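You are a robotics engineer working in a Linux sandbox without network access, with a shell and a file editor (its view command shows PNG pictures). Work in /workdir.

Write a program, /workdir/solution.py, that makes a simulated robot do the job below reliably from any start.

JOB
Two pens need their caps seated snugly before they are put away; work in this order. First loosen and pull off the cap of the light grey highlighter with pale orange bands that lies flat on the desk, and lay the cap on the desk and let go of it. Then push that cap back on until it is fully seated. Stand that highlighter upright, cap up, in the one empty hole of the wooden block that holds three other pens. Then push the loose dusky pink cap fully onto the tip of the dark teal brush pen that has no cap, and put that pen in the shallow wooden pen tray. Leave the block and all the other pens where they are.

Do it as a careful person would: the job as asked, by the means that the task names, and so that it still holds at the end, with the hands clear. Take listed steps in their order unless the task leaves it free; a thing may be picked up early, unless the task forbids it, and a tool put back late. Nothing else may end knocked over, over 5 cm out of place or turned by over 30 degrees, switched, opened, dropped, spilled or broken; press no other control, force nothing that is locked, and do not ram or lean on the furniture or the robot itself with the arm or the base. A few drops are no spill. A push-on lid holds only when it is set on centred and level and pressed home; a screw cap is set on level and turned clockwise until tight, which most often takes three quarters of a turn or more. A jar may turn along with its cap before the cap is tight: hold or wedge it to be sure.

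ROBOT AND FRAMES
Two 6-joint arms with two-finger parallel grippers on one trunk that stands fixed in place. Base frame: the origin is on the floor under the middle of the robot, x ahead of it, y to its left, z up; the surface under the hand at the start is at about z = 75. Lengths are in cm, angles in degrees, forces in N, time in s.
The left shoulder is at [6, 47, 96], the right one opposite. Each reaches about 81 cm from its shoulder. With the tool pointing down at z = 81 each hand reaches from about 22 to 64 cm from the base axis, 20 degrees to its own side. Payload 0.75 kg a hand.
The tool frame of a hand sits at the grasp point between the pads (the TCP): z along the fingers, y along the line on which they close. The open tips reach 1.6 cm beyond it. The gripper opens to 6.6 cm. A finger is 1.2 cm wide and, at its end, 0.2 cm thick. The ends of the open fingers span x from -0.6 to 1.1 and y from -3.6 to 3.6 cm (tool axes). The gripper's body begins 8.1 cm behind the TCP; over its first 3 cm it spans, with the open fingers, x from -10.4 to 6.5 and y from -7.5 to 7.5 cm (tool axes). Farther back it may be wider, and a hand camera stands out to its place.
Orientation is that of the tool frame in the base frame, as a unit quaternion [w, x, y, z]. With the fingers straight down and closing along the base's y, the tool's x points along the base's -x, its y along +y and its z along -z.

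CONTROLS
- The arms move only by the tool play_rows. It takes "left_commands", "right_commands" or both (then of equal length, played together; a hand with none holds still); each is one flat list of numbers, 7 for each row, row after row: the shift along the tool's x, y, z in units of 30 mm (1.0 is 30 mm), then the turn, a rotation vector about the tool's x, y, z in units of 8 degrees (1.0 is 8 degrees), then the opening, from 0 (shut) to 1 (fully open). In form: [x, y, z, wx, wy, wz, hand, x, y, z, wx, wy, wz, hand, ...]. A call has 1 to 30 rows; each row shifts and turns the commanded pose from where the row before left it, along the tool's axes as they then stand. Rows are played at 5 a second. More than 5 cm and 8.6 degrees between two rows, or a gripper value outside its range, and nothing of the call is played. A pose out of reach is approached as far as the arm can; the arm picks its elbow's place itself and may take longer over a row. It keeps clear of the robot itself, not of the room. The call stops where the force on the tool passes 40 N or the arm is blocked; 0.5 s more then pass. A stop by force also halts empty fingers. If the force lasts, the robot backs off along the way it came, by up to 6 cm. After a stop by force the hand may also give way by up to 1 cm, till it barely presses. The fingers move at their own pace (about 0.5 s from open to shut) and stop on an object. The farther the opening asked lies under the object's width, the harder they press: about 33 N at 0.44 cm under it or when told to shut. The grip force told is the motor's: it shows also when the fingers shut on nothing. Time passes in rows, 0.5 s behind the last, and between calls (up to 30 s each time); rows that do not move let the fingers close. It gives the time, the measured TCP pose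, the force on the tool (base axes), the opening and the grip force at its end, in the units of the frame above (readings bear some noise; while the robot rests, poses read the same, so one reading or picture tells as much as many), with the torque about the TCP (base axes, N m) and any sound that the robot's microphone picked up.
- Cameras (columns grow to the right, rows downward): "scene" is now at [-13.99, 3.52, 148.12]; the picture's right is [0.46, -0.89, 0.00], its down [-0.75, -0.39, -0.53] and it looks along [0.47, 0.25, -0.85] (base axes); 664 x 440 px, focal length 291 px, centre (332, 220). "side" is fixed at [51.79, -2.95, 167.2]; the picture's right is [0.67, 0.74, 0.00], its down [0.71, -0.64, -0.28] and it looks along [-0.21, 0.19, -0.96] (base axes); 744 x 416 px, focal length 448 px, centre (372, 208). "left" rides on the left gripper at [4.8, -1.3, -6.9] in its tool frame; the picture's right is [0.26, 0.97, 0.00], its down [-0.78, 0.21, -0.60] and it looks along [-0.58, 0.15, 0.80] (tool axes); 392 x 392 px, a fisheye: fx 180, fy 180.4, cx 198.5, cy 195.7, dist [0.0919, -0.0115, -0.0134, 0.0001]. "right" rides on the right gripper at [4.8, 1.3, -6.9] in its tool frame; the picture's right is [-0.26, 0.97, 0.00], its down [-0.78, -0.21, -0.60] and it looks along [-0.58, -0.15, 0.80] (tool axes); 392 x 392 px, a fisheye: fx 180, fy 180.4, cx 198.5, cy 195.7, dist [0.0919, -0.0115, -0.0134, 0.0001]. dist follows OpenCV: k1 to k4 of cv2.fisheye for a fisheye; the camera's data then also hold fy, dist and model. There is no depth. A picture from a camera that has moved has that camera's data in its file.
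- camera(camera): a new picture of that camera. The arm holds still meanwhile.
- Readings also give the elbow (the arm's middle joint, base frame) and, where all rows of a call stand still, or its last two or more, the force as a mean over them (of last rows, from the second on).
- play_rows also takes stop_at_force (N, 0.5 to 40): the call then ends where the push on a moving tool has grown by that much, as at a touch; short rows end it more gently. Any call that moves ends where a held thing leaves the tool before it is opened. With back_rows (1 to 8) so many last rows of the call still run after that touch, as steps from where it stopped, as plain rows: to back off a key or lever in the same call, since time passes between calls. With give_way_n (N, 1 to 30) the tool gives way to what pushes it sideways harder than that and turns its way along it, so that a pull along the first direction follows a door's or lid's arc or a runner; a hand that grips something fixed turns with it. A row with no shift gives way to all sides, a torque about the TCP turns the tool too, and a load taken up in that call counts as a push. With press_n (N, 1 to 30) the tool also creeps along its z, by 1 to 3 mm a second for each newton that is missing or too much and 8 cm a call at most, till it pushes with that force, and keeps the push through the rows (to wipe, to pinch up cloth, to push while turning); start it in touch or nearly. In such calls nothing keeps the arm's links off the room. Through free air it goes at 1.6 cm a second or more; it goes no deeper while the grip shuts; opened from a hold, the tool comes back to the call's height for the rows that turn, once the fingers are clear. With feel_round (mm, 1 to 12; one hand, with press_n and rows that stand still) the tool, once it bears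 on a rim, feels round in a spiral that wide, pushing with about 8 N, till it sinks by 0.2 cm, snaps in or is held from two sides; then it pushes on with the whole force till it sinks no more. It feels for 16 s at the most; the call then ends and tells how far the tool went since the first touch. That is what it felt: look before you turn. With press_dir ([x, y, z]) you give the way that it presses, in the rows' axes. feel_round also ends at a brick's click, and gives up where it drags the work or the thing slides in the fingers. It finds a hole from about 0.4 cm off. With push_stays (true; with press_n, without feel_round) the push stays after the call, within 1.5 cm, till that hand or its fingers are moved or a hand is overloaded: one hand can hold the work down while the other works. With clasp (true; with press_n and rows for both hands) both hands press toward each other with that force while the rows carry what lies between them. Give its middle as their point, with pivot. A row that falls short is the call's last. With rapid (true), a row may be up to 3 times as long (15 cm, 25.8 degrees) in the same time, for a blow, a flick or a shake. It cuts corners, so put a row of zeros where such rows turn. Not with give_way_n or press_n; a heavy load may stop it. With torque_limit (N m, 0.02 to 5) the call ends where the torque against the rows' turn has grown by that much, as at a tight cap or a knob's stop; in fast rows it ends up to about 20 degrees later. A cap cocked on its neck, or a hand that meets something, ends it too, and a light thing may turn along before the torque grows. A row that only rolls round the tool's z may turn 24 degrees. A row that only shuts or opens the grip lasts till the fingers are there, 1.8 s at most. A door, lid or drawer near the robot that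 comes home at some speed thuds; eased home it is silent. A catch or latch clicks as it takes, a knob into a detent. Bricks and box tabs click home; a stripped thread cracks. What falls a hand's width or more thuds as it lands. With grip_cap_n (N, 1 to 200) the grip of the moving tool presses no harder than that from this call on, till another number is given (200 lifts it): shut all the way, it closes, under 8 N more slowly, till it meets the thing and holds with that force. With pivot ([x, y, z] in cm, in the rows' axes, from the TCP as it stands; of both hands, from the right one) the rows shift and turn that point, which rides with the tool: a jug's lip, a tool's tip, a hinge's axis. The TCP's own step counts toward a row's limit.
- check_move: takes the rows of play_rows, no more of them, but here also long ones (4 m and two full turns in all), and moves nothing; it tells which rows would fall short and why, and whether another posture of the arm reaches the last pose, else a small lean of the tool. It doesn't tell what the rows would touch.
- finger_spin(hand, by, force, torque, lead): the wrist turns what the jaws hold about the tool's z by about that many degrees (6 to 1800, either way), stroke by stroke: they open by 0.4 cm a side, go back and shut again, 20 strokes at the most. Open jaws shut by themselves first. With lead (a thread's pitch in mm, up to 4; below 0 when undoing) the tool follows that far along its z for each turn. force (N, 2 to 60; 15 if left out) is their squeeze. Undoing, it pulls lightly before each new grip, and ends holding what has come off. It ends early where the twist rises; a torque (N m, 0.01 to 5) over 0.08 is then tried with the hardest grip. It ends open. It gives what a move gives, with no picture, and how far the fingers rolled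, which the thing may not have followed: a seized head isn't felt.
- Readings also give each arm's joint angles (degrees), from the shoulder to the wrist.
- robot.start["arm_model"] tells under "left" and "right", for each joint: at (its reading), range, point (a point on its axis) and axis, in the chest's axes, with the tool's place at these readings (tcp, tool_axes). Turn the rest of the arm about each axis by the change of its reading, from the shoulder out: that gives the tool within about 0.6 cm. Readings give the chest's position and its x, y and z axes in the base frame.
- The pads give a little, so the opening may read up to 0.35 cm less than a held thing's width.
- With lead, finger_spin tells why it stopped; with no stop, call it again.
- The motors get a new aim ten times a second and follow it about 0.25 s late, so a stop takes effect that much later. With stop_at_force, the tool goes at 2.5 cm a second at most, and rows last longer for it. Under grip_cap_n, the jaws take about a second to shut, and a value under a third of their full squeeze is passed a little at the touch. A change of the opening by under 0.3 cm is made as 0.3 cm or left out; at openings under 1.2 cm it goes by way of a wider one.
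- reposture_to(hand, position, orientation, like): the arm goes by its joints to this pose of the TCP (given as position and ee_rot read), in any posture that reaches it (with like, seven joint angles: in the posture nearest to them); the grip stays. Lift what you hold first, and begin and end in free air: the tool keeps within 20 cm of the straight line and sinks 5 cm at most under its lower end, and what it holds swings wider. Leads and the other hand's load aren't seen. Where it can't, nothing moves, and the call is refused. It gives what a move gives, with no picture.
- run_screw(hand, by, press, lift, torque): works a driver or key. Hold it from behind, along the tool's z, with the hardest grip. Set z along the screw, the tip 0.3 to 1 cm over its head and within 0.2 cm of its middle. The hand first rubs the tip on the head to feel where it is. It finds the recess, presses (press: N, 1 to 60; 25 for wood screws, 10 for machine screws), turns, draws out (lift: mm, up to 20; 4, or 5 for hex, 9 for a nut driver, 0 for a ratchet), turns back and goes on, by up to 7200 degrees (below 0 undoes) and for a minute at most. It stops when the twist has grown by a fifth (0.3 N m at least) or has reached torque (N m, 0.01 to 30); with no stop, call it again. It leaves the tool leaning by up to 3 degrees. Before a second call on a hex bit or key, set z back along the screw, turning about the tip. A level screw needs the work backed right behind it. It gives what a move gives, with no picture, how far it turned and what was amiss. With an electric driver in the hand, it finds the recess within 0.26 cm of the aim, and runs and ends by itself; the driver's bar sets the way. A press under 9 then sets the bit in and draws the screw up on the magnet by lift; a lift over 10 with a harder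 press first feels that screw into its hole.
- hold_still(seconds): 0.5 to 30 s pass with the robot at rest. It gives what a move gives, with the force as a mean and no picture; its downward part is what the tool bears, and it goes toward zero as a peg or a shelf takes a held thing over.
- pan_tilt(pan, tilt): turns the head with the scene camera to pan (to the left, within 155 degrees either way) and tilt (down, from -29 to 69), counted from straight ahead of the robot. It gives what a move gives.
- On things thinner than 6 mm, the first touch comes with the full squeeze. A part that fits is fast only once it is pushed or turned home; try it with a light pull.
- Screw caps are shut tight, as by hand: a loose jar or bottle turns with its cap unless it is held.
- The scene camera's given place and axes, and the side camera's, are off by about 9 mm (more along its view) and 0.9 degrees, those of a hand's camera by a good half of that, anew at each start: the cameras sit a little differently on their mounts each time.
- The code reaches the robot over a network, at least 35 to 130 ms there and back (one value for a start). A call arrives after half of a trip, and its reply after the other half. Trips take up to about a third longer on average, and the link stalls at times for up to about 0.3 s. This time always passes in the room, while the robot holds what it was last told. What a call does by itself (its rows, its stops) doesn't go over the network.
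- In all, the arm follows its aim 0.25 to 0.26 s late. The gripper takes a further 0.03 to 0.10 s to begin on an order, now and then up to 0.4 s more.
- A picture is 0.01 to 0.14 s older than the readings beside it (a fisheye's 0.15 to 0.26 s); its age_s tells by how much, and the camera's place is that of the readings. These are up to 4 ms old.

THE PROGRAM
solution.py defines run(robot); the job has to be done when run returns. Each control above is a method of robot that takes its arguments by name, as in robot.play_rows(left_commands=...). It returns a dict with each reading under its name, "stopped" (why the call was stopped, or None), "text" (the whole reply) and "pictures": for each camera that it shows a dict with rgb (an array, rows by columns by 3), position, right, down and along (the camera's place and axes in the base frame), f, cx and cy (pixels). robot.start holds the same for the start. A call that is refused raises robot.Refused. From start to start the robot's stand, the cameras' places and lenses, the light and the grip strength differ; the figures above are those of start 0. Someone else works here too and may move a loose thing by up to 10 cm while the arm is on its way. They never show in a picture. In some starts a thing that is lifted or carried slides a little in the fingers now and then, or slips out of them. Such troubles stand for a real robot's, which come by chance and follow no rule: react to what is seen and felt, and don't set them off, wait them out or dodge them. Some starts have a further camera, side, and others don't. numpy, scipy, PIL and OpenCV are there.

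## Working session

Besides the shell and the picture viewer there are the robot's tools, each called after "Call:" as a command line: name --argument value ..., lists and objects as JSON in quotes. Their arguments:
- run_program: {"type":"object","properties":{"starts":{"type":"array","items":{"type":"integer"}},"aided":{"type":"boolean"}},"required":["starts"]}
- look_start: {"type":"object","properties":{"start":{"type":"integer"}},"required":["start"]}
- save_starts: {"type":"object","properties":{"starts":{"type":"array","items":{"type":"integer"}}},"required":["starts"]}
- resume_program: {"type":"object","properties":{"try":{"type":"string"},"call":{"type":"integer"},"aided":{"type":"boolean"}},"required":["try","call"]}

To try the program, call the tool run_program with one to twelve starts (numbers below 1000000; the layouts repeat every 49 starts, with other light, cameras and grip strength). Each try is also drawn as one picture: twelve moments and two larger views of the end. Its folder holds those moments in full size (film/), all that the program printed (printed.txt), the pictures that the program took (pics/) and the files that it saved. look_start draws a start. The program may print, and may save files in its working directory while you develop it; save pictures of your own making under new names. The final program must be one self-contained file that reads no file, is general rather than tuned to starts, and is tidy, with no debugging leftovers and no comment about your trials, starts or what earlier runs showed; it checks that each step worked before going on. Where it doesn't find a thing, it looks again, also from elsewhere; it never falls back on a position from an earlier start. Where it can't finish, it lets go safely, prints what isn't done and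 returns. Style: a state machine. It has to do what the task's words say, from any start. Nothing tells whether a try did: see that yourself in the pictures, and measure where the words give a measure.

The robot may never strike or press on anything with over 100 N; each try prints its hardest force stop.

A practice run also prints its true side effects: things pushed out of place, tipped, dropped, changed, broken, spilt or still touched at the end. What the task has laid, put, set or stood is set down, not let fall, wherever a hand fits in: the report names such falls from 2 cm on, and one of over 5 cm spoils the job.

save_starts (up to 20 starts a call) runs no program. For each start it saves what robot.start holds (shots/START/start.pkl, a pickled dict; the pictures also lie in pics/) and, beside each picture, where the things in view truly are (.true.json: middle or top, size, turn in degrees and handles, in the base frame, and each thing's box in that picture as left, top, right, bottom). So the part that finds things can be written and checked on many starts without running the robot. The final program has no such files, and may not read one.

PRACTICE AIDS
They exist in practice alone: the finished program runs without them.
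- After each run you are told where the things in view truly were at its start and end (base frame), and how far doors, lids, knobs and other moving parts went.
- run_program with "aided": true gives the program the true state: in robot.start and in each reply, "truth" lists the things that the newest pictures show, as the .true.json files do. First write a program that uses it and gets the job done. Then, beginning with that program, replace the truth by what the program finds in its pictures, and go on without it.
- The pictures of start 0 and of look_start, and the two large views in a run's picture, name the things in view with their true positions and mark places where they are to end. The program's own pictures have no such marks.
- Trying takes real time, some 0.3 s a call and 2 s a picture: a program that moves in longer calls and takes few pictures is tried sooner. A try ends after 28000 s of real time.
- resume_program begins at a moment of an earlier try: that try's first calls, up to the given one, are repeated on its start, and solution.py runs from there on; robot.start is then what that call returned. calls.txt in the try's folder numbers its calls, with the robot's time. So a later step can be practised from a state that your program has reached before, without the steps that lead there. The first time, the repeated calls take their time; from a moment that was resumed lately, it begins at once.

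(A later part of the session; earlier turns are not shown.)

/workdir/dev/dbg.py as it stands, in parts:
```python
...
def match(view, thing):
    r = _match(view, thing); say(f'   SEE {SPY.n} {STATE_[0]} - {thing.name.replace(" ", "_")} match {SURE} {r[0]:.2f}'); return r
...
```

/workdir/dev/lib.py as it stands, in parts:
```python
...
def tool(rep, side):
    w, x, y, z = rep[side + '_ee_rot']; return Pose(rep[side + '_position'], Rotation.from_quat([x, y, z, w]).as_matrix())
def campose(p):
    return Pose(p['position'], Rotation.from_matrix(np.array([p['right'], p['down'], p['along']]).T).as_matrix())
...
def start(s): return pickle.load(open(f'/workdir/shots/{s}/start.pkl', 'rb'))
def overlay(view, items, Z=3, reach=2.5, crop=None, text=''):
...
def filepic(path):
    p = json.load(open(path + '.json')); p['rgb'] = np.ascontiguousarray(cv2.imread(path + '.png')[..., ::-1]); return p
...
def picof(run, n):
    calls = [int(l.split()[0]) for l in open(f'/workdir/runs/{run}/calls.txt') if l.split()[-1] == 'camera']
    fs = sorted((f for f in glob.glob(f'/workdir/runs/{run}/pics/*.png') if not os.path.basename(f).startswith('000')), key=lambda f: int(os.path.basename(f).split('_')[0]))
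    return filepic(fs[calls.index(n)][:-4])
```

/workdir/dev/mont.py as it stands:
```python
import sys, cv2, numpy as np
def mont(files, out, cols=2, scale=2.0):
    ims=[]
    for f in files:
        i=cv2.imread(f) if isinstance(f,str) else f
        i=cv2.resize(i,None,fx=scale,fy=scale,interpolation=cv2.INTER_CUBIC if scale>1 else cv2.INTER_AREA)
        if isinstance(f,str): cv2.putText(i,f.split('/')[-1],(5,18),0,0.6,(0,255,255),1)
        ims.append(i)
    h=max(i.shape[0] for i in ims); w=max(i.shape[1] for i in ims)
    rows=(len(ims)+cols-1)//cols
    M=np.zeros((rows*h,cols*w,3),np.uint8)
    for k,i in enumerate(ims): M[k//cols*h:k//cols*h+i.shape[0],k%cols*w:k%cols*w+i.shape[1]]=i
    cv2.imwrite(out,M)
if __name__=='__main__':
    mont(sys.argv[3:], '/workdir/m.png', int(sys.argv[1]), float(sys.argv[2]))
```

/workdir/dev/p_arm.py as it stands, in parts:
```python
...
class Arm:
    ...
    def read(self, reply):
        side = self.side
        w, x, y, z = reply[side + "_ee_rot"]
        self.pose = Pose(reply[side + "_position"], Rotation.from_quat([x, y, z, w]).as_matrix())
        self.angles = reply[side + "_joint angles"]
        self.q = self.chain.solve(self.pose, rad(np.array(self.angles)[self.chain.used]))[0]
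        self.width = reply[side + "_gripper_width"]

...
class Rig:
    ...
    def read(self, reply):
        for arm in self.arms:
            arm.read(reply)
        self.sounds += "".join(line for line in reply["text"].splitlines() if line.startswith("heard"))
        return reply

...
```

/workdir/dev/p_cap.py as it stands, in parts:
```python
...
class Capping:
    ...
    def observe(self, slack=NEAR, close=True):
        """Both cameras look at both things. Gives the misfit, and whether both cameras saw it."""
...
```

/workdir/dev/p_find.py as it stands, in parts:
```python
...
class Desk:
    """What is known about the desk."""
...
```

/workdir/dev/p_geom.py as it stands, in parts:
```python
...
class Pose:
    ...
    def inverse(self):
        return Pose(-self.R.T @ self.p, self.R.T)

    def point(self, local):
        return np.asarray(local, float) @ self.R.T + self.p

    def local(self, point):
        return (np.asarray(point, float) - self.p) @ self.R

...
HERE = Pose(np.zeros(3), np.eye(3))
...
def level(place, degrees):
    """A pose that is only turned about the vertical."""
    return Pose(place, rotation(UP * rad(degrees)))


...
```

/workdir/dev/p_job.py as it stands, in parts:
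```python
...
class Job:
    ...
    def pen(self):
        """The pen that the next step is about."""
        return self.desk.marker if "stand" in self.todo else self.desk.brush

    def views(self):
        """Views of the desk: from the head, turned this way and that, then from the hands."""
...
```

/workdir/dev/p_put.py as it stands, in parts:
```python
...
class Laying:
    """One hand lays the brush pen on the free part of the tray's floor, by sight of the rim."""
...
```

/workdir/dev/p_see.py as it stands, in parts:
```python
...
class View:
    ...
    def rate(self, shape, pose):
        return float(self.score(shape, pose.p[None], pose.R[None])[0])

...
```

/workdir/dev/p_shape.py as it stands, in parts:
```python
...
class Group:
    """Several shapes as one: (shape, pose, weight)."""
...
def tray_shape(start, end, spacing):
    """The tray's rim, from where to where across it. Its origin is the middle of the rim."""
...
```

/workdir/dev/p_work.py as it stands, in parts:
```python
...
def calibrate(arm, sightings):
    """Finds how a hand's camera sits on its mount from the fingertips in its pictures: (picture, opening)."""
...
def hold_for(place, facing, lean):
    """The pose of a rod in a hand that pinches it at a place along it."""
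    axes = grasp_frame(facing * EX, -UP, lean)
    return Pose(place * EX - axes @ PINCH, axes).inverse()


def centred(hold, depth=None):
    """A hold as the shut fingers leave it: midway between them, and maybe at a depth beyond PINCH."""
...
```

```bash
cd /workdir/runs; for s in 39 255 44; do echo "#### $s"; awk '/== put_in_tray/{p=1} p' 033_start$s/log.txt | grep -E "TRAY|rests|inside|TROUBLE|==|lane|  tray|bias|find" | cut -c1-200 | head -70; done
```

```text
#### 39
== put_in_tray call 271 t 569.6 cpu 33
  lane [-4.35 -8.71 -0.46] hd -160.0 el 0.0 [0.87 1.01]
      l w 0.9 bias [-0.14  0.34 -0.86] [-1.3  -1.12  1.52] hold at -2.38 y 0.04 deep 0.05 lean 9.7 yaw -0.0 true [34.2, 14.8, 82.4] y-73.0 t88
  TRAY 275 True [32.46 20.31 76.6 ] hd 2.3 el 0.0 0.42
      l w 0.9 bias [-0.08  0.24 -1.61] [-1.98 -1.04  1.59] hold at -2.39 y 0.02 deep 0.05 lean 9.1 yaw -0.0 true [33.5, 13.9, 79.2] y-70.0 t88
  TRAY 278 True [31.98 20.39 76.6 ] hd 2.2 el 0.0 0.38
      l w 0.9 bias [-0.21  0.19 -1.74] [-2.39 -0.74  1.67] hold at -2.39 y 0.05 deep 0.06 lean 11.5 yaw -0.3 true [33.0, 13.9, 77.2] y-70.0 t89
  TRAY 281 False [31.91 20.38 76.6 ] hd 2.1 el 0.0 0.39
      l w 0.9 bias [-0.15  0.15 -1.95] [-2.07 -1.27  1.69] hold at -2.39 y 0.02 deep 0.05 lean 10.3 yaw -0.3 true [32.7, 13.7, 76.2] y-71.0 t88
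  TRAY 284 False [31.92 20.39 76.6 ] hd 2.0 el 0.0 0.38
  rests brush pen 1.78
      l w 0.9 bias [-0.15  0.23 -1.66] [-1.58 -0.54  1.75] hold at -2.40 y 0.04 deep 0.08 lean 11.5 yaw 0.0 true [32.6, 14.0, 81.0] y-71.0 t90
  TRAY 290 True [32.25 20.34 76.6 ] hd 2.2 el 0.0 0.38
      l w 0.9 bias [-0.2   0.16 -1.62] [-2.59 -0.12  1.62] hold at -2.40 y 0.02 deep 0.05 lean 10.5 yaw -0.3 true [33.0, 13.8, 78.5] y-70.0 t89
  TRAY 293 True [32.  20.4 76.6] hd 2.1 el 0.0 0.39
      l w 0.9 bias [-0.27  0.15 -1.64] [-3.01 -0.14  1.65] hold at -2.40 y 0.03 deep 0.05 lean 9.8 yaw -0.4 true [32.7, 13.9, 77.2] y-71.0 t90
  TRAY 296 False [31.97 20.4  76.6 ] hd 2.1 el 0.0 0.4
      l w 0.9 bias [-0.29  0.17 -1.5 ] [-2.76 -0.2   1.66] hold at -2.40 y 0.03 deep 0.06 lean 10.6 yaw -0.2 true [32.7, 13.8, 76.4] y-71.0 t91
  TRAY 298 False [31.97 20.39 76.6 ] hd 2.1 el 0.0 0.38
  rests brush pen 1.35
  TROUBLE 303 the brush pen does not go down into the tray
== recover call 303 t 636.2 cpu 40
  rests brush pen -0.26
      l w 5.49 bias [-0.01 -0.01 -0.45] [ 0.01  3.12 -0.29]
== clear call 321 t 678.0 cpu 41
== survey call 321 t 678.0 cpu 41
  tray (array([-12.  ,  -2.25]), '[33.12 20.92 76.6 ] hd 0.7 el 0.0', 0.48)
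  find brush pen True [35.02 41.44 75.64] hd 175.8 el -0.0 0.61 true [35.6, 41.5, 75.6] y-94.0 t90
== put_in_tray call 323 t 679.2 cpu 43
      l w 5.49 bias [ 0.22  0.03 -0.58] [-0.58  2.57  1.11]
      l w 4.5 bias [ 0.16  0.06 -0.71] [-0.61  3.56  1.05]
      l w 2.78 bias [ 0.18  0.05 -0.66] [-0.6   3.61  1.07]
      l w 0.9 bias [ 0.18  0.05 -0.66] [-0.6   3.61  1.07] hold at -2.18 y 0.00 deep 0.03 lean 26.9 yaw 0.1 true [35.6, 41.6, 80.0] y-94.0 t90
  lane [-4.35 -8.71 -0.46] hd -160.0 el 0.0 [0.87 1.01]
      l w 0.9 bias [-0.07  0.25 -0.27] [-1.   -0.12  1.58] hold at -2.18 y 0.02 deep 0.06 lean 26.8 yaw 0.3 true [34.4, 14.9, 83.3] y-74.0 t89
  TRAY 340 True [32.7  20.45 76.6 ] hd 2.5 el 0.0 0.39
      l w 0.9 bias [ 0.25  0.22 -1.18] [-1.32 -0.7   1.64] hold at -2.18 y 0.01 deep 0.05 lean 26.2 yaw 0.3 true [34.0, 13.9, 80.2] y-71.0 t89
  TRAY 343 True [32.23 20.42 76.6 ] hd 2.4 el 0.0 0.37
      l w 0.9 bias [ 0.11  0.09 -1.26] [-2.26  0.22  1.52] hold at -2.18 y 0.02 deep 0.06 lean 26.4 yaw 0.3 true [33.3, 13.8, 77.8] y-70.0 t89
  TRAY 345 False [32.16 20.44 76.6 ] hd 2.4 el 0.0 0.37
      l w 0.9 bias [-0.03  0.01 -1.49] [-2.83  1.25  1.54] hold at -2.19 y 0.01 deep 0.07 lean 27.0 yaw 0.5 true [32.9, 13.9, 76.8] y-70.0 t89
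  TRAY 347 False [32.06 20.43 76.6 ] hd 2.2 el 0.0 0.4
  rests brush pen 1.16
      l w 0.9 bias [-0.01  0.03 -1.44] [-2.36  1.88  1.65] hold at -2.19 y 0.01 deep 0.06 lean 26.6 yaw 0.5 true [32.6, 13.7, 81.9] y-70.0 t90
  TRAY 354 True [32.24 20.43 76.6 ] hd 2.2 el 0.0 0.34
      l w 0.9 bias [-0.35  0.03 -0.43] [-2.59  1.78  1.72] hold at -2.17 y 0.01 deep 0.04 lean 26.3 yaw 0.4 true [32.9, 13.7, 79.1] y-70.0 t91
  TRAY 356 True [32.62 20.54 76.6 ] hd 2.5 el 0.0 0.37
      l w 0.9 bias [-0.48 -0.14 -0.64] [-4.43  2.56  1.29] hold at -2.18 y 0.01 deep 0.05 lean 26.8 yaw 0.5 true [33.3, 14.0, 78.8] y-70.0 t91
  TRAY 358 False [32.52 20.57 76.6 ] hd 2.4 el 0.0 0.38
      l w 0.9 bias [-0.29  0.02 -0.39] [-2.65  1.79  1.58] hold at -2.19 y 0.02 deep 0.07 lean 27.8 yaw 0.7 true [33.0, 14.0, 77.6] y-69.0 t91
  TRAY 360 False [32.64 20.56 76.6 ] hd 2.5 el 0.0 0.42
  rests brush pen 0.07
      l w 5.49 bias [-0.3   0.06 -0.32] [-1.91  0.68  1.66]
  TRAY 372 True [32.78 20.53 76.6 ] hd 2.3 el 0.0 0.45
  inside None [0.81 0.61] true [33.6, 13.8, 76.1] y-69.0 t90
== clear call 372 t 772.2 cpu 52
== survey call 373 t 779.2 cpu 52
  tray (array([-12.  ,  -2.25]), '[33.12 20.92 76.6 ] hd 0.7 el 0.0', 0.5)
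  find brush pen True [33.57 13.65 75.64] hd -158.7 el -0.0 0.63 true [33.6, 13.8, 76.1] y-69.0 t90
== review call 375 t 780.4 cpu 54
== inspect call 375 t 780.4 cpu 54
      l w 6.59 bias [ 0.62 -0.88  0.76] [3.16 0.74 3.78]
      l w 6.59 bias [ 0.76 -0.88  0.68] [3.13 0.39 3.82]
== clear call 380 t 793.9 cpu 55
#### 255
== put_in_tray call 376 t 739.3 cpu 46
  lane [ 4.35  8.71 -0.46] hd 20.0 el 0.0 [0.87 1.01]
      l w 0.9 bias [ 0.48 -1.06 -0.14] [ 1.78  0.58 -0.56] hold at -1.79 y 0.00 deep 0.21 lean 30.1 yaw 1.2 true [34.0, 7.1, 83.2] y-63.0 t88
  TRAY 382 True [32.97 16.07 76.6 ] hd 178.6 el -0.0 0.21
      l w 0.9 bias [ 0.65 -0.78 -0.9 ] [ 2.11  1.25 -0.46] hold at -1.77 y -0.00 deep 0.17 lean 30.1 yaw 0.9 true [33.4, 9.8, 79.8] y-63.0 t87
  TRAY 385 True [32.42 15.58 76.6 ] hd 178.4 el -0.0 0.41
      l w 0.9 bias [ 0.64 -0.76 -1.31] [ 2.11  1.28 -0.35] hold at -1.76 y 0.01 deep 0.16 lean 29.7 yaw 0.4 true [32.9, 9.0, 77.8] y-65.0 t88
  TRAY 387 False [32.35 15.55 76.6 ] hd 178.2 el -0.0 0.43
      l w 0.9 bias [ 0.45 -0.8  -1.27] [ 1.88  1.44 -0.5 ] hold at -1.73 y -0.01 deep 0.13 lean 28.6 yaw 0.2 true [32.4, 9.0, 76.3] y-66.0 t88
  TRAY 390 False [32.29 15.55 76.6 ] hd 177.8 el -0.0 0.39
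  rests brush pen 1.25
      l w 0.9 bias [ 0.5  -0.81 -1.19] [ 2.84  1.75 -0.37] hold at -1.76 y -0.01 deep 0.18 lean 29.1 yaw 0.9 true [32.0, 8.9, 81.8] y-68.0 t89
  TRAY 397 True [32.58 15.6  76.6 ] hd 177.6 el -0.0 0.4
      l w 0.9 bias [ 0.6  -0.8  -1.57] [ 2.34  1.37 -0.44] hold at -1.76 y -0.01 deep 0.17 lean 29.4 yaw 0.8 true [32.3, 9.0, 79.1] y-68.0 t89
  TRAY 399 True [32.26 15.59 76.6 ] hd 177.7 el -0.0 0.42
      l w 0.9 bias [ 0.54 -0.74 -1.74] [ 2.52  0.71 -0.46] hold at -1.76 y -0.00 deep 0.15 lean 29.9 yaw 0.3 true [32.0, 8.9, 77.3] y-67.0 t88
  TRAY 401 False [32.22 15.55 76.6 ] hd 177.4 el -0.0 0.44
      l w 0.9 bias [ 0.63 -0.71 -2.19] [ 2.88 -0.55 -0.28] hold at -1.74 y -0.01 deep 0.12 lean 28.5 yaw 0.2 true [32.0, 8.6, 76.5] y-63.0 t86
  TRAY 404 False [32.17 15.53 76.6 ] hd 177.2 el 0.0 0.43
  rests brush pen 2.06
  TROUBLE 409 the brush pen does not go down into the tray
== recover call 409 t 816.5 cpu 53
  rests brush pen 0.26
      l w 5.5 bias [-0.07 -0.01 -0.02] [ 0.04 -0.38 -0.03]
== clear call 424 t 849.5 cpu 54
== survey call 424 t 849.5 cpu 54
  tray (array([ 2.25, 12.  ]), '[33.29 14.35 76.6 ] hd -179.6 el 0.0', 0.24)
  find brush pen True [37.71 30.97 75.64] hd -177.0 el 0.0 0.66 true [38.4, 32.6, 75.6] y-87.0 t90
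== put_in_tray call 426 t 850.5 cpu 56
      l w 5.5 bias [ 0.05 -0.87  0.01] [ 2.39 -0.38 -0.51]
      l w 4.5 bias [ 0.07 -0.79  0.03] [ 2.29 -0.38 -0.5 ]
      l w 2.79 bias [ 0.12 -0.76  0.06] [ 2.33 -0.73 -0.59]
      l w 0.88 bias [ 0.12 -0.76  0.06] [ 2.33 -0.73 -0.59] hold at -2.17 y -0.00 deep 0.08 lean 29.3 yaw 0.7 true [38.4, 32.5, 80.0] y-87.0 t90
  lane [ 4.35  8.71 -0.46] hd 20.0 el 0.0 [0.87 1.01]
      l w 0.88 bias [ 0.32 -1.1   0.16] [ 2.16  0.34 -0.99] hold at -2.12 y -0.02 deep 0.08 lean 26.5 yaw 0.3 true [33.9, 7.0, 83.0] y-63.0 t87
  TRAY 446 True [32.74 16.14 76.6 ] hd 178.0 el 0.0 0.26
      l w 0.9 bias [ 0.44 -0.82 -0.57] [ 3.08  1.07 -0.79] hold at -2.13 y -0.02 deep 0.09 lean 26.7 yaw 0.4 true [33.1, 9.9, 80.6] y-70.0 t90
  TRAY 448 True [32.22 15.64 76.6 ] hd 177.7 el -0.0 0.47
      l w 0.9 bias [ 0.48 -0.79 -1.18] [ 2.92  0.59 -0.79] hold at -2.13 y -0.01 deep 0.07 lean 27.3 yaw 0.2 true [32.3, 9.1, 78.3] y-71.0 t91
  TRAY 450 False [32.13 15.61 76.6 ] hd 177.4 el -0.0 0.44
      l w 0.9 bias [ 0.35 -0.82 -1.56] [ 3.17  0.42 -0.51] hold at -2.14 y -0.00 deep 0.10 lean 28.2 yaw 0.5 true [32.0, 9.0, 76.7] y-71.0 t90
  TRAY 452 False [32.03 15.6  76.6 ] hd 177.0 el -0.0 0.44
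  rests brush pen 1.45
      l w 0.9 bias [ 0.44 -0.81 -1.53] [ 3.9   0.26 -0.65] hold at -2.12 y -0.02 deep 0.09 lean 27.0 yaw 0.2 true [31.4, 8.9, 81.6] y-71.0 t89
  TRAY 458 True [32.36 15.61 76.6 ] hd 176.7 el 0.0 0.45
      l w 0.9 bias [ 0.48 -0.77 -1.77] [ 4.15 -0.19 -0.54] hold at -2.13 y -0.01 deep 0.09 lean 28.2 yaw 0.3 true [31.9, 8.8, 78.9] y-73.0 t90
  TRAY 461 True [32.15 15.55 76.6 ] hd 176.6 el 0.0 0.48
      l w 0.9 bias [ 0.34 -0.83 -1.7 ] [ 3.83 -0.05 -0.69] hold at -2.13 y -0.00 deep 0.09 lean 27.9 yaw 0.1 true [31.6, 8.8, 77.1] y-71.0 t89
  TRAY 463 False [32.11 15.56 76.6 ] hd 176.4 el 0.0 0.46
      l w 0.9 bias [ 0.27 -0.83 -1.94] [ 4.54 -1.19 -0.49] hold at -2.12 y -0.01 deep 0.08 lean 27.4 yaw -0.1 true [31.5, 8.9, 76.3] y-72.0 t89
  TRAY 466 False [32.04 15.55 76.6 ] hd 176.0 el 0.0 0.5
  rests brush pen 1.71
  TROUBLE 471 the brush pen does not go down into the tray
== recover call 471 t 937.3 cpu 66
  rests brush pen 0.32
      l w 5.5 bias [-0.09 -0.11  0.03] [ 0.2  -0.69 -0.01]
== clear call 488 t 975.3 cpu 67
== survey call 488 t 975.3 cpu 67
  tray (array([ 2.25, 12.  ]), '[33.29 14.35 76.6 ] hd -179.6 el 0.0', 0.18)
  find brush pen True [37.83 37.15 75.64] hd -177.0 el 0.0 0.61 true [38.5, 38.8, 75.6] y-87.0 t90
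== put_in_tray call 490 t 976.3 cpu 70
      l w 5.5 bias [-0.   -0.84  0.01] [ 2.41 -0.46 -0.5 ]
      l w 4.5 bias [ 0.03 -0.79  0.06] [ 2.36 -0.78 -0.55]
      l w 2.79 bias [ 0.04 -0.77  0.1 ] [ 2.35 -0.91 -0.55]
      l w 0.88 bias [ 0.04 -0.77  0.1 ] [ 2.35 -0.91 -0.55] hold at -2.15 y -0.01 deep 0.09 lean 29.1 yaw 1.0 true [38.6, 38.7, 80.0] y-88.0 t90
  lane [ 4.35  8.71 -0.46] hd 20.0 el 0.0 [0.87 1.01]
      l w 0.9 bias [ 0.13 -1.2   0.36] [ 0.77  0.01 -1.89] hold at -2.10 y -0.01 deep 0.06 lean 26.1 yaw 0.5 true [34.0, 7.0, 83.0] y-62.0 t84
  TRAY 507 True [32.24 16.23 76.6 ] hd 177.8 el -0.0 0.32
      l w 0.9 bias [ 0.24 -0.96 -0.38] [ 3.03  1.08 -1.82] hold at -2.10 y -0.01 deep 0.07 lean 25.8 yaw 0.4 true [32.5, 9.9, 80.6] y-69.0 t87
  TRAY 510 True [31.7  15.73 76.6 ] hd 176.7 el -0.0 0.53
#### 44
== put_in_tray call 283 t 576.0 cpu 36
  lane [ 4.35  5.29 -0.46] hd -20.0 el 0.0 [0.87 1.26]
      l w 0.88 bias [ 0.09 -1.25 -0.37] [1.97 1.03 0.74] hold at -2.41 y -0.01 deep 0.13 lean 8.9 yaw -0.1 true [31.5, 11.0, 83.2] y-110.0 t88
  TRAY 287 True [32.72 20.2  76.6 ] hd -179.8 el -0.0 0.41
      l w 0.88 bias [ 0.12 -1.15 -0.25] [3.44 0.58 0.59] hold at -2.41 y 0.00 deep 0.12 lean 8.8 yaw -0.1 true [33.6, 14.2, 80.1] y-109.0 t90
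  TRAY 289 True [32.72 20.02 76.6 ] hd 179.9 el -0.0 0.41
      l w 0.88 bias [ 0.1  -1.18 -0.26] [3.52 0.25 0.63] hold at -2.41 y -0.01 deep 0.10 lean 8.7 yaw -0.1 true [33.5, 14.0, 78.9] y-110.0 t90
  TRAY 292 False [32.72 20.04 76.6 ] hd 179.9 el -0.0 0.4
      l w 0.88 bias [ 0.22 -1.12 -0.23] [ 4.28 -0.01  0.55] hold at -2.41 y -0.01 deep 0.13 lean 8.9 yaw -0.2 true [33.6, 14.0, 77.9] y-110.0 t89
  TRAY 294 False [32.76 20.   76.6 ] hd 179.9 el -0.0 0.4
  rests brush pen -0.06
      l w 5.49 bias [ 0.2  -1.13 -0.33] [3.5  0.96 0.74]
  TRAY 305 True [32.64 20.04 76.6 ] hd -179.8 el -0.0 0.66
  inside None [0.56 1.  ] true [33.9, 13.7, 76.1] y-110.0 t90
== clear call 305 t 623.1 cpu 41
== survey call 306 t 630.0 cpu 41
  tray (array([ 1.75, 12.  ]), '[30.88 18.41 76.6 ] hd 179.8 el 0.0', 0.08)
  find brush pen True [32.78 11.91 75.64] hd 158.6 el 0.0 0.68 true [33.9, 13.7, 76.1] y-110.0 t90
== review call 308 t 631.3 cpu 43
  TROUBLE 308 the brush pen does not lie in the tray
== recover call 308 t 631.3 cpu 43
== clear call 309 t 634.5 cpu 43
== survey call 309 t 634.5 cpu 43
  tray (array([ 1.75, 12.  ]), '[30.88 18.41 76.6 ] hd 179.8 el 0.0', 0.08)
  find brush pen True [32.8  11.9  75.64] hd 158.4 el -0.0 0.68 true [33.9, 13.7, 76.1] y-110.0 t90
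== put_in_tray call 311 t 635.5 cpu 45
      l w 5.49 bias [-0.22 -0.98  0.06] [2.12 1.71 1.11]
      l w 4.5 bias [-0.14 -0.88 -0.02] [2.05 1.86 1.02]
      l w 2.78 bias [-0.1  -0.83  0.01] [2.08 2.02 0.9 ]
      l w 0.88 bias [-0.1  -0.83  0.01] [2.08 2.02 0.9 ] hold at -2.16 y 0.01 deep 0.11 lean 25.9 yaw 0.7 true [33.9, 13.8, 80.7] y-111.0 t90
  lane [ 4.35  5.29 -0.46] hd -20.0 el 0.0 [0.87 1.26]
      l w 0.88 bias [ 0.22 -1.23 -0.31] [3.31 0.66 1.86] hold at -2.13 y -0.01 deep 0.06 lean 25.6 yaw 0.5 true [31.1, 11.2, 83.1] y-110.0 t89
  TRAY 327 True [32.72 20.14 76.6 ] hd 179.9 el -0.0 0.37
      l w 0.88 bias [ 0.23 -1.22 -0.23] [ 3.77 -0.14  1.8 ] hold at -2.15 y -0.00 deep 0.10 lean 25.9 yaw 0.5 true [33.5, 14.0, 80.2] y-110.0 t90
  TRAY 329 True [32.87 20.11 76.6 ] hd 179.8 el -0.0 0.36
      l w 0.88 bias [ 0.3  -1.25 -0.12] [ 4.17 -0.99  1.67] hold at -2.15 y -0.01 deep 0.08 lean 25.8 yaw 0.4 true [33.7, 13.9, 78.8] y-110.0 t89
  TRAY 332 False [32.92 20.1  76.6 ] hd 179.7 el 0.0 0.36
      l w 0.88 bias [ 0.25 -1.21 -0.23] [ 4.13 -0.2   1.95] hold at -2.18 y 0.01 deep 0.16 lean 26.3 yaw 0.5 true [33.8, 13.9, 78.0] y-110.0 t88
  TRAY 334 False [32.88 20.1  76.6 ] hd 179.8 el -0.0 0.38
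  rests brush pen -0.1
      l w 5.49 bias [ 0.27 -1.15 -0.34] [3.92 0.7  2.17]
  TRAY 345 True [32.67 20.05 76.6 ] hd 179.9 el -0.0 0.62
  inside None [0.59 1.2 ] true [33.9, 13.8, 76.1] y-110.0 t90
== clear call 345 t 697.5 cpu 51
== survey call 346 t 704.5 cpu 51
  tray (array([ 1.75, 12.  ]), '[30.88 18.41 76.6 ] hd 179.8 el 0.0', 0.05)
  find brush pen True [32.78 12.01 75.64] hd 158.7 el -0.0 0.68 true [33.9, 13.8, 76.1] y-110.0 t90
== review call 348 t 705.6 cpu 53
  TROUBLE 348 the brush pen does not lie in the tray
== recover call 348 t 705.6 cpu 53
== clear call 349 t 708.9 cpu 53
== survey call 349 t 708.9 cpu 53
  tray (array([ 1.75, 12.  ]), '[30.88 18.41 76.6 ] hd 179.8 el 0.0', 0.06)
  find brush pen True [32.76 12.01 75.64] hd 158.7 el -0.0 0.68 true [33.9, 13.8, 76.1] y-110.0 t90
== put_in_tray call 351 t 709.9 cpu 55
      l w 5.49 bias [-0.2  -0.99  0.07] [2.04 1.37 1.06]
      l w 4.5 bias [-0.1  -0.88 -0.02] [2.02 2.   0.9 ]
      l w 2.78 bias [-0.04 -0.78 -0.07] [2.05 3.07 0.77]
      l w 0.88 bias [-0.04 -0.78 -0.07] [2.05 3.07 0.77] hold at -2.20 y 0.00 deep 0.16 lean 25.4 yaw 0.2 true [34.0, 13.9, 80.6] y-111.0 t90
  lane [ 4.35  5.29 -0.46] hd -20.0 el 0.0 [0.87 1.26]
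      l w 0.88 bias [ 0.18 -1.19 -0.22] [2.69 0.24 1.62] hold at -2.17 y -0.01 deep 0.08 lean 24.9 yaw 0.3 true [31.2, 11.2, 83.1] y-111.0 t89
  TRAY 367 True [32.8  20.07 76.6 ] hd -179.9 el -0.0 0.36
      l w 0.88 bias [ 0.23 -1.12 -0.26] [3.68 0.12 1.78] hold at -2.19 y -0.00 deep 0.11 lean 25.2 yaw 0.4 true [33.6, 13.9, 80.4] y-110.0 t90
  TRAY 370 True [32.82 19.97 76.6 ] hd 179.9 el -0.0 0.36
      l w 0.88 bias [ 0.29 -1.13 -0.17] [ 4.04 -0.56  1.63] hold at -2.18 y -0.01 deep 0.09 lean 25.0 yaw 0.4 true [33.6, 13.7, 78.8] y-110.0 t89
  TRAY 372 False [32.85 19.96 76.6 ] hd 179.8 el -0.0 0.37
      l w 0.88 bias [ 0.2  -1.14 -0.23] [ 4.13 -0.3   1.87] hold at -2.20 y -0.00 deep 0.13 lean 25.3 yaw 0.5 true [33.7, 13.7, 77.9] y-110.0 t88
  TRAY 374 False [32.82 19.98 76.6 ] hd 179.8 el -0.0 0.39
  rests brush pen -0.08
      l w 5.49 bias [ 0.26 -1.08 -0.31] [3.64 0.43 1.87]
```

```bash
cd /workdir/dev; cat p_arm.py; cat ../shots/0/pics/000_scene.true.json 2>/dev/null | python -c "
import json,sys
for t in json.load(sys.stdin): print(t)" | cut -c1-260 | head -30; ls ../runs/033_start39 | head -20; ls ../shots
```

```text
# ---------------------------------------------------------------- moving

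DESK = 75.0
STICTION = rad([0.12, 0.95, 0.35, 0.12, 0.2, 0.12])
STIFFNESS = 100 * np.array([110, 200, 200, 55, 55, 55.0])  # N cm per radian
FINGER_BALLS = np.array([(0.35, 0.2, 1.1, 0.55), (0.2, 0.7, -0.5, 1.0), (0, 1.2, -2.2, 1.4), (0, 1.8, -4.6, 2.0)])
HAND_BALLS = np.array([(0, -5.5, -9.5, 2.3), (0, 0, -9.5, 2.3), (0, 5.5, -9.5, 2.3), (4.8, 0, -8.8, 2.8),
                       (-5.5, 0, -10, 1.6), (-9.0, 0, -9.5, 1.7), (0, 0, -14, 4.0)])
LEEWAY = np.array([4.5, 4.0, 5.0])  # to obstacles, to the other arm and to the desk
DETOURS = ((0, 0), (3, 0), (0, 5), (6, 0), (4, 8), (10, 0), (14, 0), (10, 10), (18, 0), (22, 0), (20, 16))  # up, aside
PARKING = np.array([30, 0, 100.0])
OWN_STAND = (Pose([-11, 0, 42], np.eye(3)), np.array([30, 70, 42.0]))


class Trouble(Exception):
    """A step did not work out."""


class Stopped(Trouble):
    """The robot has ended a move early."""


class Arm:
    """One arm: what it reads, what it was last told, and what it holds."""

    def __init__(self, start, side):
        self.side, self.chain = side, Chain(start, side)
        self.outward = EY if side == "left" else -EY
        self.read(start)
        self.aim = self.q.copy()
        self.learnt = np.zeros((2, 6))
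        self.opening = 1.0
        self.bias = HERE  # where the hand truly is, seen from where it is read
        self.mount = self.pose.inverse() * camera_pose(start["pictures"][side])
        self.load = None

    @property
    def hand(self):
        return self.pose * self.bias

    def read(self, reply):
        side = self.side
        w, x, y, z = reply[side + "_ee_rot"]
        self.pose = Pose(reply[side + "_position"], Rotation.from_quat([x, y, z, w]).as_matrix())
        self.angles = reply[side + "_joint angles"]
        self.q = self.chain.solve(self.pose, rad(np.array(self.angles)[self.chain.used]))[0]
        self.width = reply[side + "_gripper_width"]

    def balls(self, q, width=None, loaded=True):
        """Balls (x, y, z, radius) that cover the forearm, the hand and what it holds."""
        pose, points, _ = self.chain.links(q)
        fingers = FINGER_BALLS + [0, (self.width if width is None else width) / 2, 0, 0]
        own = np.vstack([fingers, fingers * [1, -1, 1, 1], HAND_BALLS])
        if self.load and loaded:
            own = np.vstack([own, self.load.balls(self.load.hold)])
        forearm = np.c_[np.linspace(points[4], points[2], 6), np.full(6, 4.0)]
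        return np.vstack([np.c_[pose.point(own[:, :3]), own[:, 3]], forearm])

    def rows(self, aims):
        """Rows of play_rows that take the commanded pose through these joint angles."""
        rows, pose = [], self.chain.pose(self.aim)
        for q in aims:
            following = self.chain.pose(q)
            step = pose.inverse() * following
            rows.append([*(step.p / 3.0), *(np.degrees(rotation_vector(step.R)) / 8.0), self.opening])
            pose = following
        return rows

    def line(self, q, goal):
        """Joint angles along the straight way from q to a pose as read."""
        start, path = self.chain.pose(q), [q]
        far, turn = start.gap(goal)
        count = int(max(far / 1.5, turn / 5.0, min(far / 0.3, 5))) + 1
        for k in range(1, count + 1):
            q, error = self.chain.solve(start.towards(goal, k / count), path[-1])
            if error > 0.1 or self.chain.margin(q) < -10:
                raise Trouble(f"the {self.side} arm cannot reach that far")
            path.append(q)
        return path

    def band(self, q):
        """How far the command must lie under and over each joint's angle before the joint gives."""
        points = self.chain.links(q)[1]
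        load = norm((points[4] - points[1])[:2]) - 31.0
        band = np.array([-STICTION, STICTION]) + self.learnt
        band[:, 1] -= load * rad([0.055, 0.028])
        return band

    def rest(self, q, push=(0, 0, 0)):
        """The command under which the joints stay at q while the hand exerts a force."""
        return q + self.band(q).mean(axis=0) + np.asarray(push) @ self.chain.jacobian(q)[1][:3] / STIFFNESS

    def aims_along(self, path):
        """Commands that first take up each joint's friction and then lead it by that, so that it follows the path."""
        aims, rates = [], self.rates(path)
        for q, rate in zip([path[0]] + path, [rates[0]] * 2 + list(rates)):
            low, high = self.band(q)
            aims.append(q + low + (high - low) * np.clip(0.5 + rate / rad(0.08), 0, 1))
        return aims

    @staticmethod
    def rates(path):
        return np.diff(path, axis=0) * min(len(path) - 1, 6)

    def learn(self, path):
        """Adjusts the friction band by how far the joints fell short of a path's end."""
        short = np.clip(path[-1] - self.q, -rad(0.8), rad(0.8))
        for joint, (last, whole) in enumerate(zip(self.rates(path)[-1], path[-1] - path[0])):
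            if joint not in (1, 2):
                self.learnt[:, joint] += 0.35 * short[joint]
            elif abs(last) > rad(0.04):
                stuck = abs(whole) > rad(0.1) and abs(self.q[joint] - path[0][joint]) < 0.35 * abs(whole)
                self.learnt[int(last > 0), joint] += 0.6 * short[joint] + stuck * np.sign(last) * rad(0.12)
        middle, half = self.learnt.mean(axis=0), (self.learnt[1] - self.learnt[0]) / 2
        self.learnt = middle + np.outer([-1, 1], np.clip(half, -0.5 * STICTION, STICTION))


def ball_gap(some, others):
    return float((np.linalg.norm(some[:, None, :3] - others[:, :3], axis=2) - some[:, 3:] - others[:, 3]).min())


def box_gap(balls, pose, half):
    out = np.abs(pose.local(balls[:, :3])) - half
    return float((np.linalg.norm(np.maximum(out, 0), axis=1) + np.minimum(out.max(1), 0) - balls[:, 3]).min())


def height(balls):
    return float((balls[:, 2] - balls[:, 3]).min()) - DESK


class Rig:
    """Moves the arms by their readings, making up for friction and give in the joints."""

    def __init__(self, robot, boxes):
        self.robot, self.boxes = robot, boxes
        self.left, self.right = self.arms = [Arm(robot.start, side) for side in SIDES]
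        self.sounds = ""
        self.berth = 1.5  # cm kept from the robot's own stand

    def other(self, arm):
        return self.right if arm is self.left else self.left

    def read(self, reply):
        for arm in self.arms:
            arm.read(reply)
        self.sounds += "".join(line for line in reply["text"].splitlines() if line.startswith("heard"))
        return reply

    def room(self, balls, but=None):
        gaps = [box_gap(balls, *box) for name, box in self.boxes.items() if name != but]
        return min(box_gap(balls, *OWN_STAND) - self.berth, *gaps)

    def play(self, aims):
        """Plays lists of commanded joint angles, {arm: aims}."""
        count = max(len(path) for path in aims.values())
        aims = {arm: [arm.aim] + list(path) + [path[-1]] * (count - len(path)) for arm, path in aims.items()}
        fine = {arm: [] for arm in aims}
        for k in range(count):
            gaps = [arm.chain.pose(path[k]).gap(arm.chain.pose(path[k + 1])) for arm, path in aims.items()]
            parts = int(max(max(far / 3.0, turn / 7.0) for far, turn in gaps)) + 1
            for arm, path in aims.items():
                fine[arm] += list(arm.chain.allowed(np.linspace(path[k], path[k + 1], parts + 1)[1:]))
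        for first in range(0, len(next(iter(fine.values()))), 30):
            commands = {arm.side + "_commands": np.ravel(arm.rows(path[first:first + 30])).tolist()
                        for arm, path in fine.items()}
            reply = self.read(self.robot.play_rows(**commands))
            for arm, path in fine.items():
                arm.aim = path[first:first + 30][-1]
            self.check(reply)

    def check(self, reply):
        """Raises Trouble where a move has lost its load or ended early."""
        ended = reply["stopped"] or "out of reach" in reply["text"] and "it led out of reach"
        if ended:
            self.berth += 0.6 * ("robot's body" in reply["text"])
            for arm in self.arms:
                self.stay(arm)
        for arm in self.arms:
            if arm.load and arm.width < 0.4:
                raise Trouble(f"the {arm.load.name} slipped out of the fingers")
        if ended:
            raise Stopped(f"a move ended early: {ended}")

    def stay(self, arm):
        """Commands an arm to be where it is, so that later rows start from a known pose."""
        arm.aim = arm.rest(arm.q)
        pose = arm.chain.pose(arm.aim)
        with suppress(self.robot.Refused):
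            self.read(self.robot.reposture_to(hand=arm.side, position=pose.p.tolist(), like=list(arm.angles),
                                              orientation=np.roll(Rotation.from_matrix(pose.R).as_quat(), 1).tolist()))

    def follow(self, paths, free=True):
        """Follows paths of joint angles, {arm: path}, and ends with the joints unloaded."""
        aims = {}
        for arm, path in paths.items():
            lead = arm.aims_along(path)
            aims[arm] = lead + [lead[-1], lead[-1], arm.rest(path[-1])]
        self.play(aims)
        if free:
            for arm, path in paths.items():
                arm.learn(path)

    def move(self, goals, within=0.3, tries=1, free=True):
        """Moves hands straight to poses, {arm: pose}, and corrects until they are read within so many cm."""
        for _ in range(tries):
            self.follow({arm: arm.line(arm.q, goal * arm.bias.inverse()) for arm, goal in goals.items()}, free)
            goals = {arm: goal for arm, goal in goals.items()
                     if norm(arm.hand.point(PINCH) - goal.point(PINCH)) > within}
            if not goals:
                break

    def travel(self, arm, goal, onward=None):
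        """Takes a hand to a distant pose, on the lowest clear way. The other one also makes room for a pose onward."""
        end, later, other = arm.chain.posture(goal), arm.chain.posture(onward or goal), self.other(arm)
        if end is None or later is None:
            raise Trouble(f"the {arm.side} arm cannot reach that far")
        space = np.vstack([arm.balls(end), arm.balls(later)])
        if ball_gap(space, other.balls(other.q)) < (4.5 if onward else 1.5):
            self.step_aside(other, space)
        others = other.balls(other.q)

        def shortfall(path):
            """By how much a path comes too near anything. Close to its ends it may be as near as they are."""
            balls = [arm.balls(q) for q in path]
            leeway = np.array([(self.room(now), ball_gap(now, others), height(now)) for now in balls])
            gone = np.array([[norm(now[0] - end[0]) for end in (balls[0], balls[-1])] for now in balls])
            needed = np.minimum(leeway[0] + 0.2 * gone[:, :1], leeway[-1] + 0.2 * gone[:, 1:])
            return float((np.minimum(needed, LEEWAY) - leeway).max())

        least, best = np.inf, None
        for lift, aside in DETOURS:
            by = lift * UP + aside * arm.outward
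            try:
                out, back = arm.line(arm.q, arm.pose.shifted(by)), arm.line(end, goal.shifted(by))
            except Trouble:
                continue
            count = int(np.abs(back[-1] - out[-1]).max() / rad(6)) + 2
            path = out[:-1] + list(np.linspace(out[-1], back[-1], count)) + back[-2::-1]
            least, best = min((least, best), (shortfall(path), path), key=lambda way: way[0])
            if least < 0.4:
                break
        if least > 2.5:
            raise Trouble(f"the {arm.side} arm has no clear way")
        arm.bias = HERE
        self.follow({arm: best})

    def step_aside(self, arm, balls):
        """Takes a hand out of the space that some balls fill."""
        for aside, back, lift in sorted(product((4, 8, 14, 22), (0, 8), (0, 5, 14)), key=norm):
            goal = arm.pose.shifted(aside * arm.outward - back * EX + lift * UP)
            q = arm.chain.posture(goal)
            if arm.chain.margin(q) > 0 and ball_gap(arm.balls(q), balls) > 5 and self.room(arm.balls(q)) > 3:
                return self.travel(arm, goal)
        return self.park(arm)

    def withdraw(self, arm):
        """Draws an empty hand back from whatever may be between its fingers."""
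        if height(arm.balls(arm.q)) < 12:
            self.grip(arm, max(6.6 * arm.opening, 2.8))
            with suppress(Stopped):
                self.move({arm: arm.hand.shifted(-5 * arm.hand.R[:, 2])}, free=False)

    def park(self, arm):
        goal = Pose(PARKING + 42 * arm.outward, grasp_frame(-EX, -UP, 0))
        if norm(arm.pose.p - goal.p) > 3:
            self.travel(arm, goal)

    def grip(self, arm, width):
        opening = float(np.clip(width / 6.6, 0, 1))
        if opening != arm.opening:
            arm.opening = opening
            self.play({arm: [arm.aim] * 4})

    def touch_down(self, arm, goal, deepest):
        """Lowers a hand through a pose till it rests on something. Tells whether it met anything."""
        for below in np.arange(goal.p[2] - arm.hand.p[2] + 0.8, deepest, 0.45):
            aim, before = goal.shifted(-below * UP), arm.hand.p[2]
            self.move({arm: aim}, free=False)
            if arm.hand.p[2] - aim.p[2] > 0.35 and before - arm.hand.p[2] < 0.18 and below > -1.8:
                self.play({arm: [arm.rest(arm.q)]})
                return True
        return False

    def squeeze(self, pushes, forces, enough):
        """Both hands stay in place and exert a growing force, {arm: direction}, one step more than is enough."""
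        stay, self.sounds = {arm: arm.q.copy() for arm in pushes}, ""
        with suppress(Stopped):
            for force in forces:
                reached = enough()
                self.play({arm: [arm.rest(stay[arm], force * way)] * 2 for arm, way in pushes.items()})
                if reached:
                    break
        return enough()
time_s
things
calls.txt
film
film.png
log.txt
look_010_r.jpg
look_014_r.jpg
look_017_r.jpg
look_024_r.jpg
look_033_l.jpg
look_033_r.jpg
look_037_l.jpg
look_037_r.jpg
look_042_l.jpg
look_042_r.jpg
look_046_l.jpg
look_046_r.jpg
look_058_l.jpg
look_058_r.jpg
look_076_l.jpg
look_078_l.jpg
0
1
10
11
12
13
14
15
16
17
18
19
2
20
21
22
23
24
25
26
27
28
29
3
4
5
6
7
8
9
```

```bash
cd /workdir/dev; python - <<'E'
import json,glob
for s in range(30):
    T=json.load(open(f'../shots/{s}/pics/000_scene.true.json'))['things']
    print(s,[ (t['name'],t.get('centre'),t.get('yaw'),t.get('size')) for t in T if 'tray' in t['name']])
E
ls ../runs/033_start39 | grep -v look_; tail -30 ../runs/033_start39/printed.txt; ls ../runs | sed 's/_.*//' | uniq -c | tail -15
```

```text
0 [('pen tray', None, -90.0, [24.0, 19.8])]
1 [('pen tray', None, -90.0, [24.0, 19.8]), ('pen tray', [33.0, 16.0, 75.8], -90.0, [25.0, 20.8, 1.6])]
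2 [('pen tray', None, -90.0, [24.0, 19.8]), ('pen tray', [33.0, 21.0, 75.8], -90.0, [25.0, 20.8, 1.6])]
3 [('pen tray', None, -90.0, [24.0, 19.8]), ('pen tray', [33.0, 26.0, 75.8], -90.0, [25.0, 20.8, 1.6])]
4 [('pen tray', None, -90.0, [24.0, 19.8]), ('pen tray', [33.0, 16.0, 75.8], -90.0, [25.0, 20.8, 1.6])]
5 [('pen tray', None, -90.0, [24.0, 19.8]), ('pen tray', [33.0, 21.0, 75.8], -90.0, [25.0, 20.8, 1.6])]
6 [('pen tray', None, -90.0, [24.0, 19.8])]
7 [('pen tray', None, -90.0, [24.0, 19.8]), ('pen tray', [33.0, 16.0, 75.8], -90.0, [25.0, 20.8, 1.6])]
8 [('pen tray', None, -90.0, [24.0, 19.8]), ('pen tray', [33.0, 21.0, 75.8], -90.0, [25.0, 20.8, 1.6])]
9 [('pen tray', None, -90.0, [24.0, 19.8])]
10 [('pen tray', None, -90.0, [24.0, 19.8]), ('pen tray', [33.0, 16.0, 75.8], -90.0, [25.0, 20.8, 1.6])]
11 [('pen tray', None, -90.0, [24.0, 19.8])]
12 [('pen tray', None, -90.0, [24.0, 19.8])]
13 [('pen tray', None, -90.0, [24.0, 19.8]), ('pen tray', [33.0, 16.0, 75.8], -90.0, [25.0, 20.8, 1.6])]
14 [('pen tray', None, -90.0, [24.0, 19.8])]
15 [('pen tray', None, -90.0, [24.0, 19.8])]
16 [('pen tray', None, -90.0, [24.0, 19.8])]
17 [('pen tray', None, -90.0, [24.0, 19.8])]
18 [('pen tray', None, -90.0, [24.0, 19.8])]
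19 [('pen tray', None, -90.0, [24.0, 19.8])]
20 [('pen tray', None, -90.0, [24.0, 19.8]), ('pen tray', [33.0, 21.0, 75.8], -90.0, [25.0, 20.8, 1.6])]
21 [('pen tray', None, -90.0, [24.0, 19.8])]
22 [('pen tray', None, -90.0, [24.0, 19.8])]
23 [('pen tray', None, -90.0, [24.0, 19.8]), ('pen tray', [33.0, 21.0, 75.8], -90.0, [25.0, 20.8, 1.6])]
24 [('pen tray', None, -90.0, [24.0, 19.8])]
25 [('pen tray', None, -90.0, [24.0, 19.8])]
26 [('pen tray', None, -90.0, [24.0, 19.8]), ('pen tray', [33.0, 21.0, 75.8], -90.0, [25.0, 20.8, 1.6])]
27 [('pen tray', None, -90.0, [24.0, 19.8]), ('pen tray', [33.0, 16.0, 75.8], -90.0, [25.0, 20.8, 1.6])]
28 [('pen tray', None, -90.0, [24.0, 19.8]), ('pen tray', [33.0, 21.0, 75.8], -90.0, [25.0, 20.8, 1.6])]
29 [('pen tray', None, -90.0, [24.0, 19.8])]
calls.txt
film
film.png
log.txt
looks
pics
printed.txt
rec.pkl
solution.py
put_in_tray: the brush pen does not go down into the tray
      6 019
      1 020
      1 021
      6 022
      8 023
      6 024
      1 025
      6 026
      6 027
      6 028
      4 029
      8 030
     12 031
      3 032
     12 033
```

```bash
cd /workdir/dev; cat > t24.py <<'E'
from lib import *
import re
from multiprocessing import Pool
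from types import SimpleNamespace as NS
def num(s): return [float(x) for x in re.findall(r'-?\d+\.?\d*', s)]
def seqs():
    for d in sorted(glob.glob('/workdir/runs/0[23]*')):
        if not os.path.exists(d + '/log.txt'): continue
        L = open(d + '/log.txt').read().split('\n'); tray = hold = seq = None; state = ''
        for i, l in enumerate(L):
            if l.startswith('=='):
                state = l.split()[1]
                if seq and seq['looks']: yield seq
                seq = None
            m = re.match(r"  tray \(array\(\[\s*([-\d.]+)\s*,\s*([-\d.]+)\s*\]\), '\[\s*([-\d.]+)\s+([-\d.]+)\s+([-\d.]+)\s*\] hd ([-\d.]+)", l)
            if m: tray = [float(x) for x in m.groups()]
            if l.startswith('   look'): n = int(l.split()[1])
            m = re.match(r"      l w ([\d.]+) bias .* hold at ([-\d.]+) y .* lean ([-\d.]+) yaw [-\d.]+ true \[(.*)\]", l)
            if m:
                if seq is not None: seq['looks'].append((n, float(m[1]), np.array(num(m[4]))))
                else: hold = (float(m[2]), float(m[3]))
            if l.startswith('  lane') and state == 'put_in_tray' and tray and hold:
                seq = dict(run=os.path.basename(d), tray=tray, hold=hold, looks=[])
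class Arm2:
    side = 'left'
    hand = property(lambda s: s.pose * s.bias)
def setup(seq):
    st = start(0); nominal = tool(st, 'left').inverse() * campose(st['pictures']['left'])
    arm = Arm2(); arm.mount = nominal; arm.bias = HERE
    p0 = filepic(f"/workdir/runs/{seq['run']}/pics/000_left")
    calibrate(arm, [(p0, 6.6)])
    desk = Desk(); pen = desk.brush; pen.capped = True; arm.load = pen
    pen.hold = pen.first_hold = centred(hold_for(seq['hold'][0], 1, seq['hold'][1]), 0.1)
    t = seq['tray']; desk.tray.pose = level(t[2:5], t[5]); desk.lane = np.array(t[:2])
    return arm, desk, nominal
def parts(spec, lane):
    lo, hi = lane + [-1.5, 1.5]
    if spec == 'lane': return tray_shape(lo, hi, 3.0)
    if spec == 'full8': return tray_shape(-np.inf, np.inf, 8.0)
    if spec == 'full4': return tray_shape(-np.inf, np.inf, 4.0)
    if spec == 'both': return Group([(tray_shape(lo, hi, 4.0), HERE, 1.0), (tray_shape(-np.inf, np.inf, 8.0), HERE, 1.0)])
    if spec == 'U': return tray_shape(*np.where(np.abs(lane) > 11, lane * 2, -np.sign(lane.mean()) * 11.5), 4.0)
def one(a):
    seq, spec = a
    arm, desk, nominal = setup(seq); desk.tray.shape = parts(spec, desk.lane)
    pic = [None]
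    rig = NS(robot=NS(camera=lambda camera: {'pictures': {'left': pic[0]}}))
    lay = Laying(NS(rig=rig, desk=desk), arm); out = []; ims = []
    for k, (n, w, true) in enumerate(seq['looks'][:4]):
        pic[0] = picof(seq['run'], n); arm.pose = campose(pic[0]) * nominal.inverse(); arm.width = w
        try: look = lay.observe(k < 2)
        except Trouble as e: out.append(np.full(4, np.nan)); continue
        ty = min((16, 21, 26), key=lambda y: abs(y - seq['looks'][-1][2][1] - 7))
        est = lay.tray.local((arm.hand * arm.load.hold).point(arm.load.forms[False][0].centre))
        if abs(lay.tray.R[0, 0] + 1) < 0.5: est = est * [-1, -1, 1]
        out.append(np.r_[est - (true - [33, ty, 76.6]), look.views[arm].rate(desk.tray.shape, lay.tray)])
        if SHOW: ims.append(overlay(look.views[arm], [(desk.tray.shape, lay.tray)], Z=2, text=f"{seq['run']} {n} {spec} {out[-1]}"))
    return np.array(out), ims
SHOW = False
if __name__ == '__main__':
    if len(sys.argv) > 2 and os.path.exists(sys.argv[1]): exec(open(sys.argv.pop(1)).read())
    S = list(seqs()); specs = sys.argv[1:]
    R = Pool(4).map(one, [(s, spec) for s in S for spec in specs], 1)
    E = {spec: [] for spec in specs}
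    for i, s in enumerate(S):
        row = R[i * len(specs):(i + 1) * len(specs)]
        for spec, r in zip(specs, row): E[spec].append(r[0][-1])
        print(f"{s['run']:18s}{s['looks'][0][0]:4d} {len(s['looks'])}", *(' '.join(f'{v:5.2f}' for v in r[0][-1]) + ' |' for r in row))
    for spec in specs:
        e = np.array(E[spec]); print(spec, 'mean', np.nanmean(e, 0), 'sd', np.nanstd(e, 0), 'max', np.nanmax(np.abs(e), 0), 'nan', np.isnan(e[:, 0]).sum())
E
export OMP_NUM_THREADS=1; nproc; time python t24.py lane full8 both U
```

```text
1
Still running in the background as job /tmp/bash_jobs.1000/7ac62f00049e (pid 11021).
```

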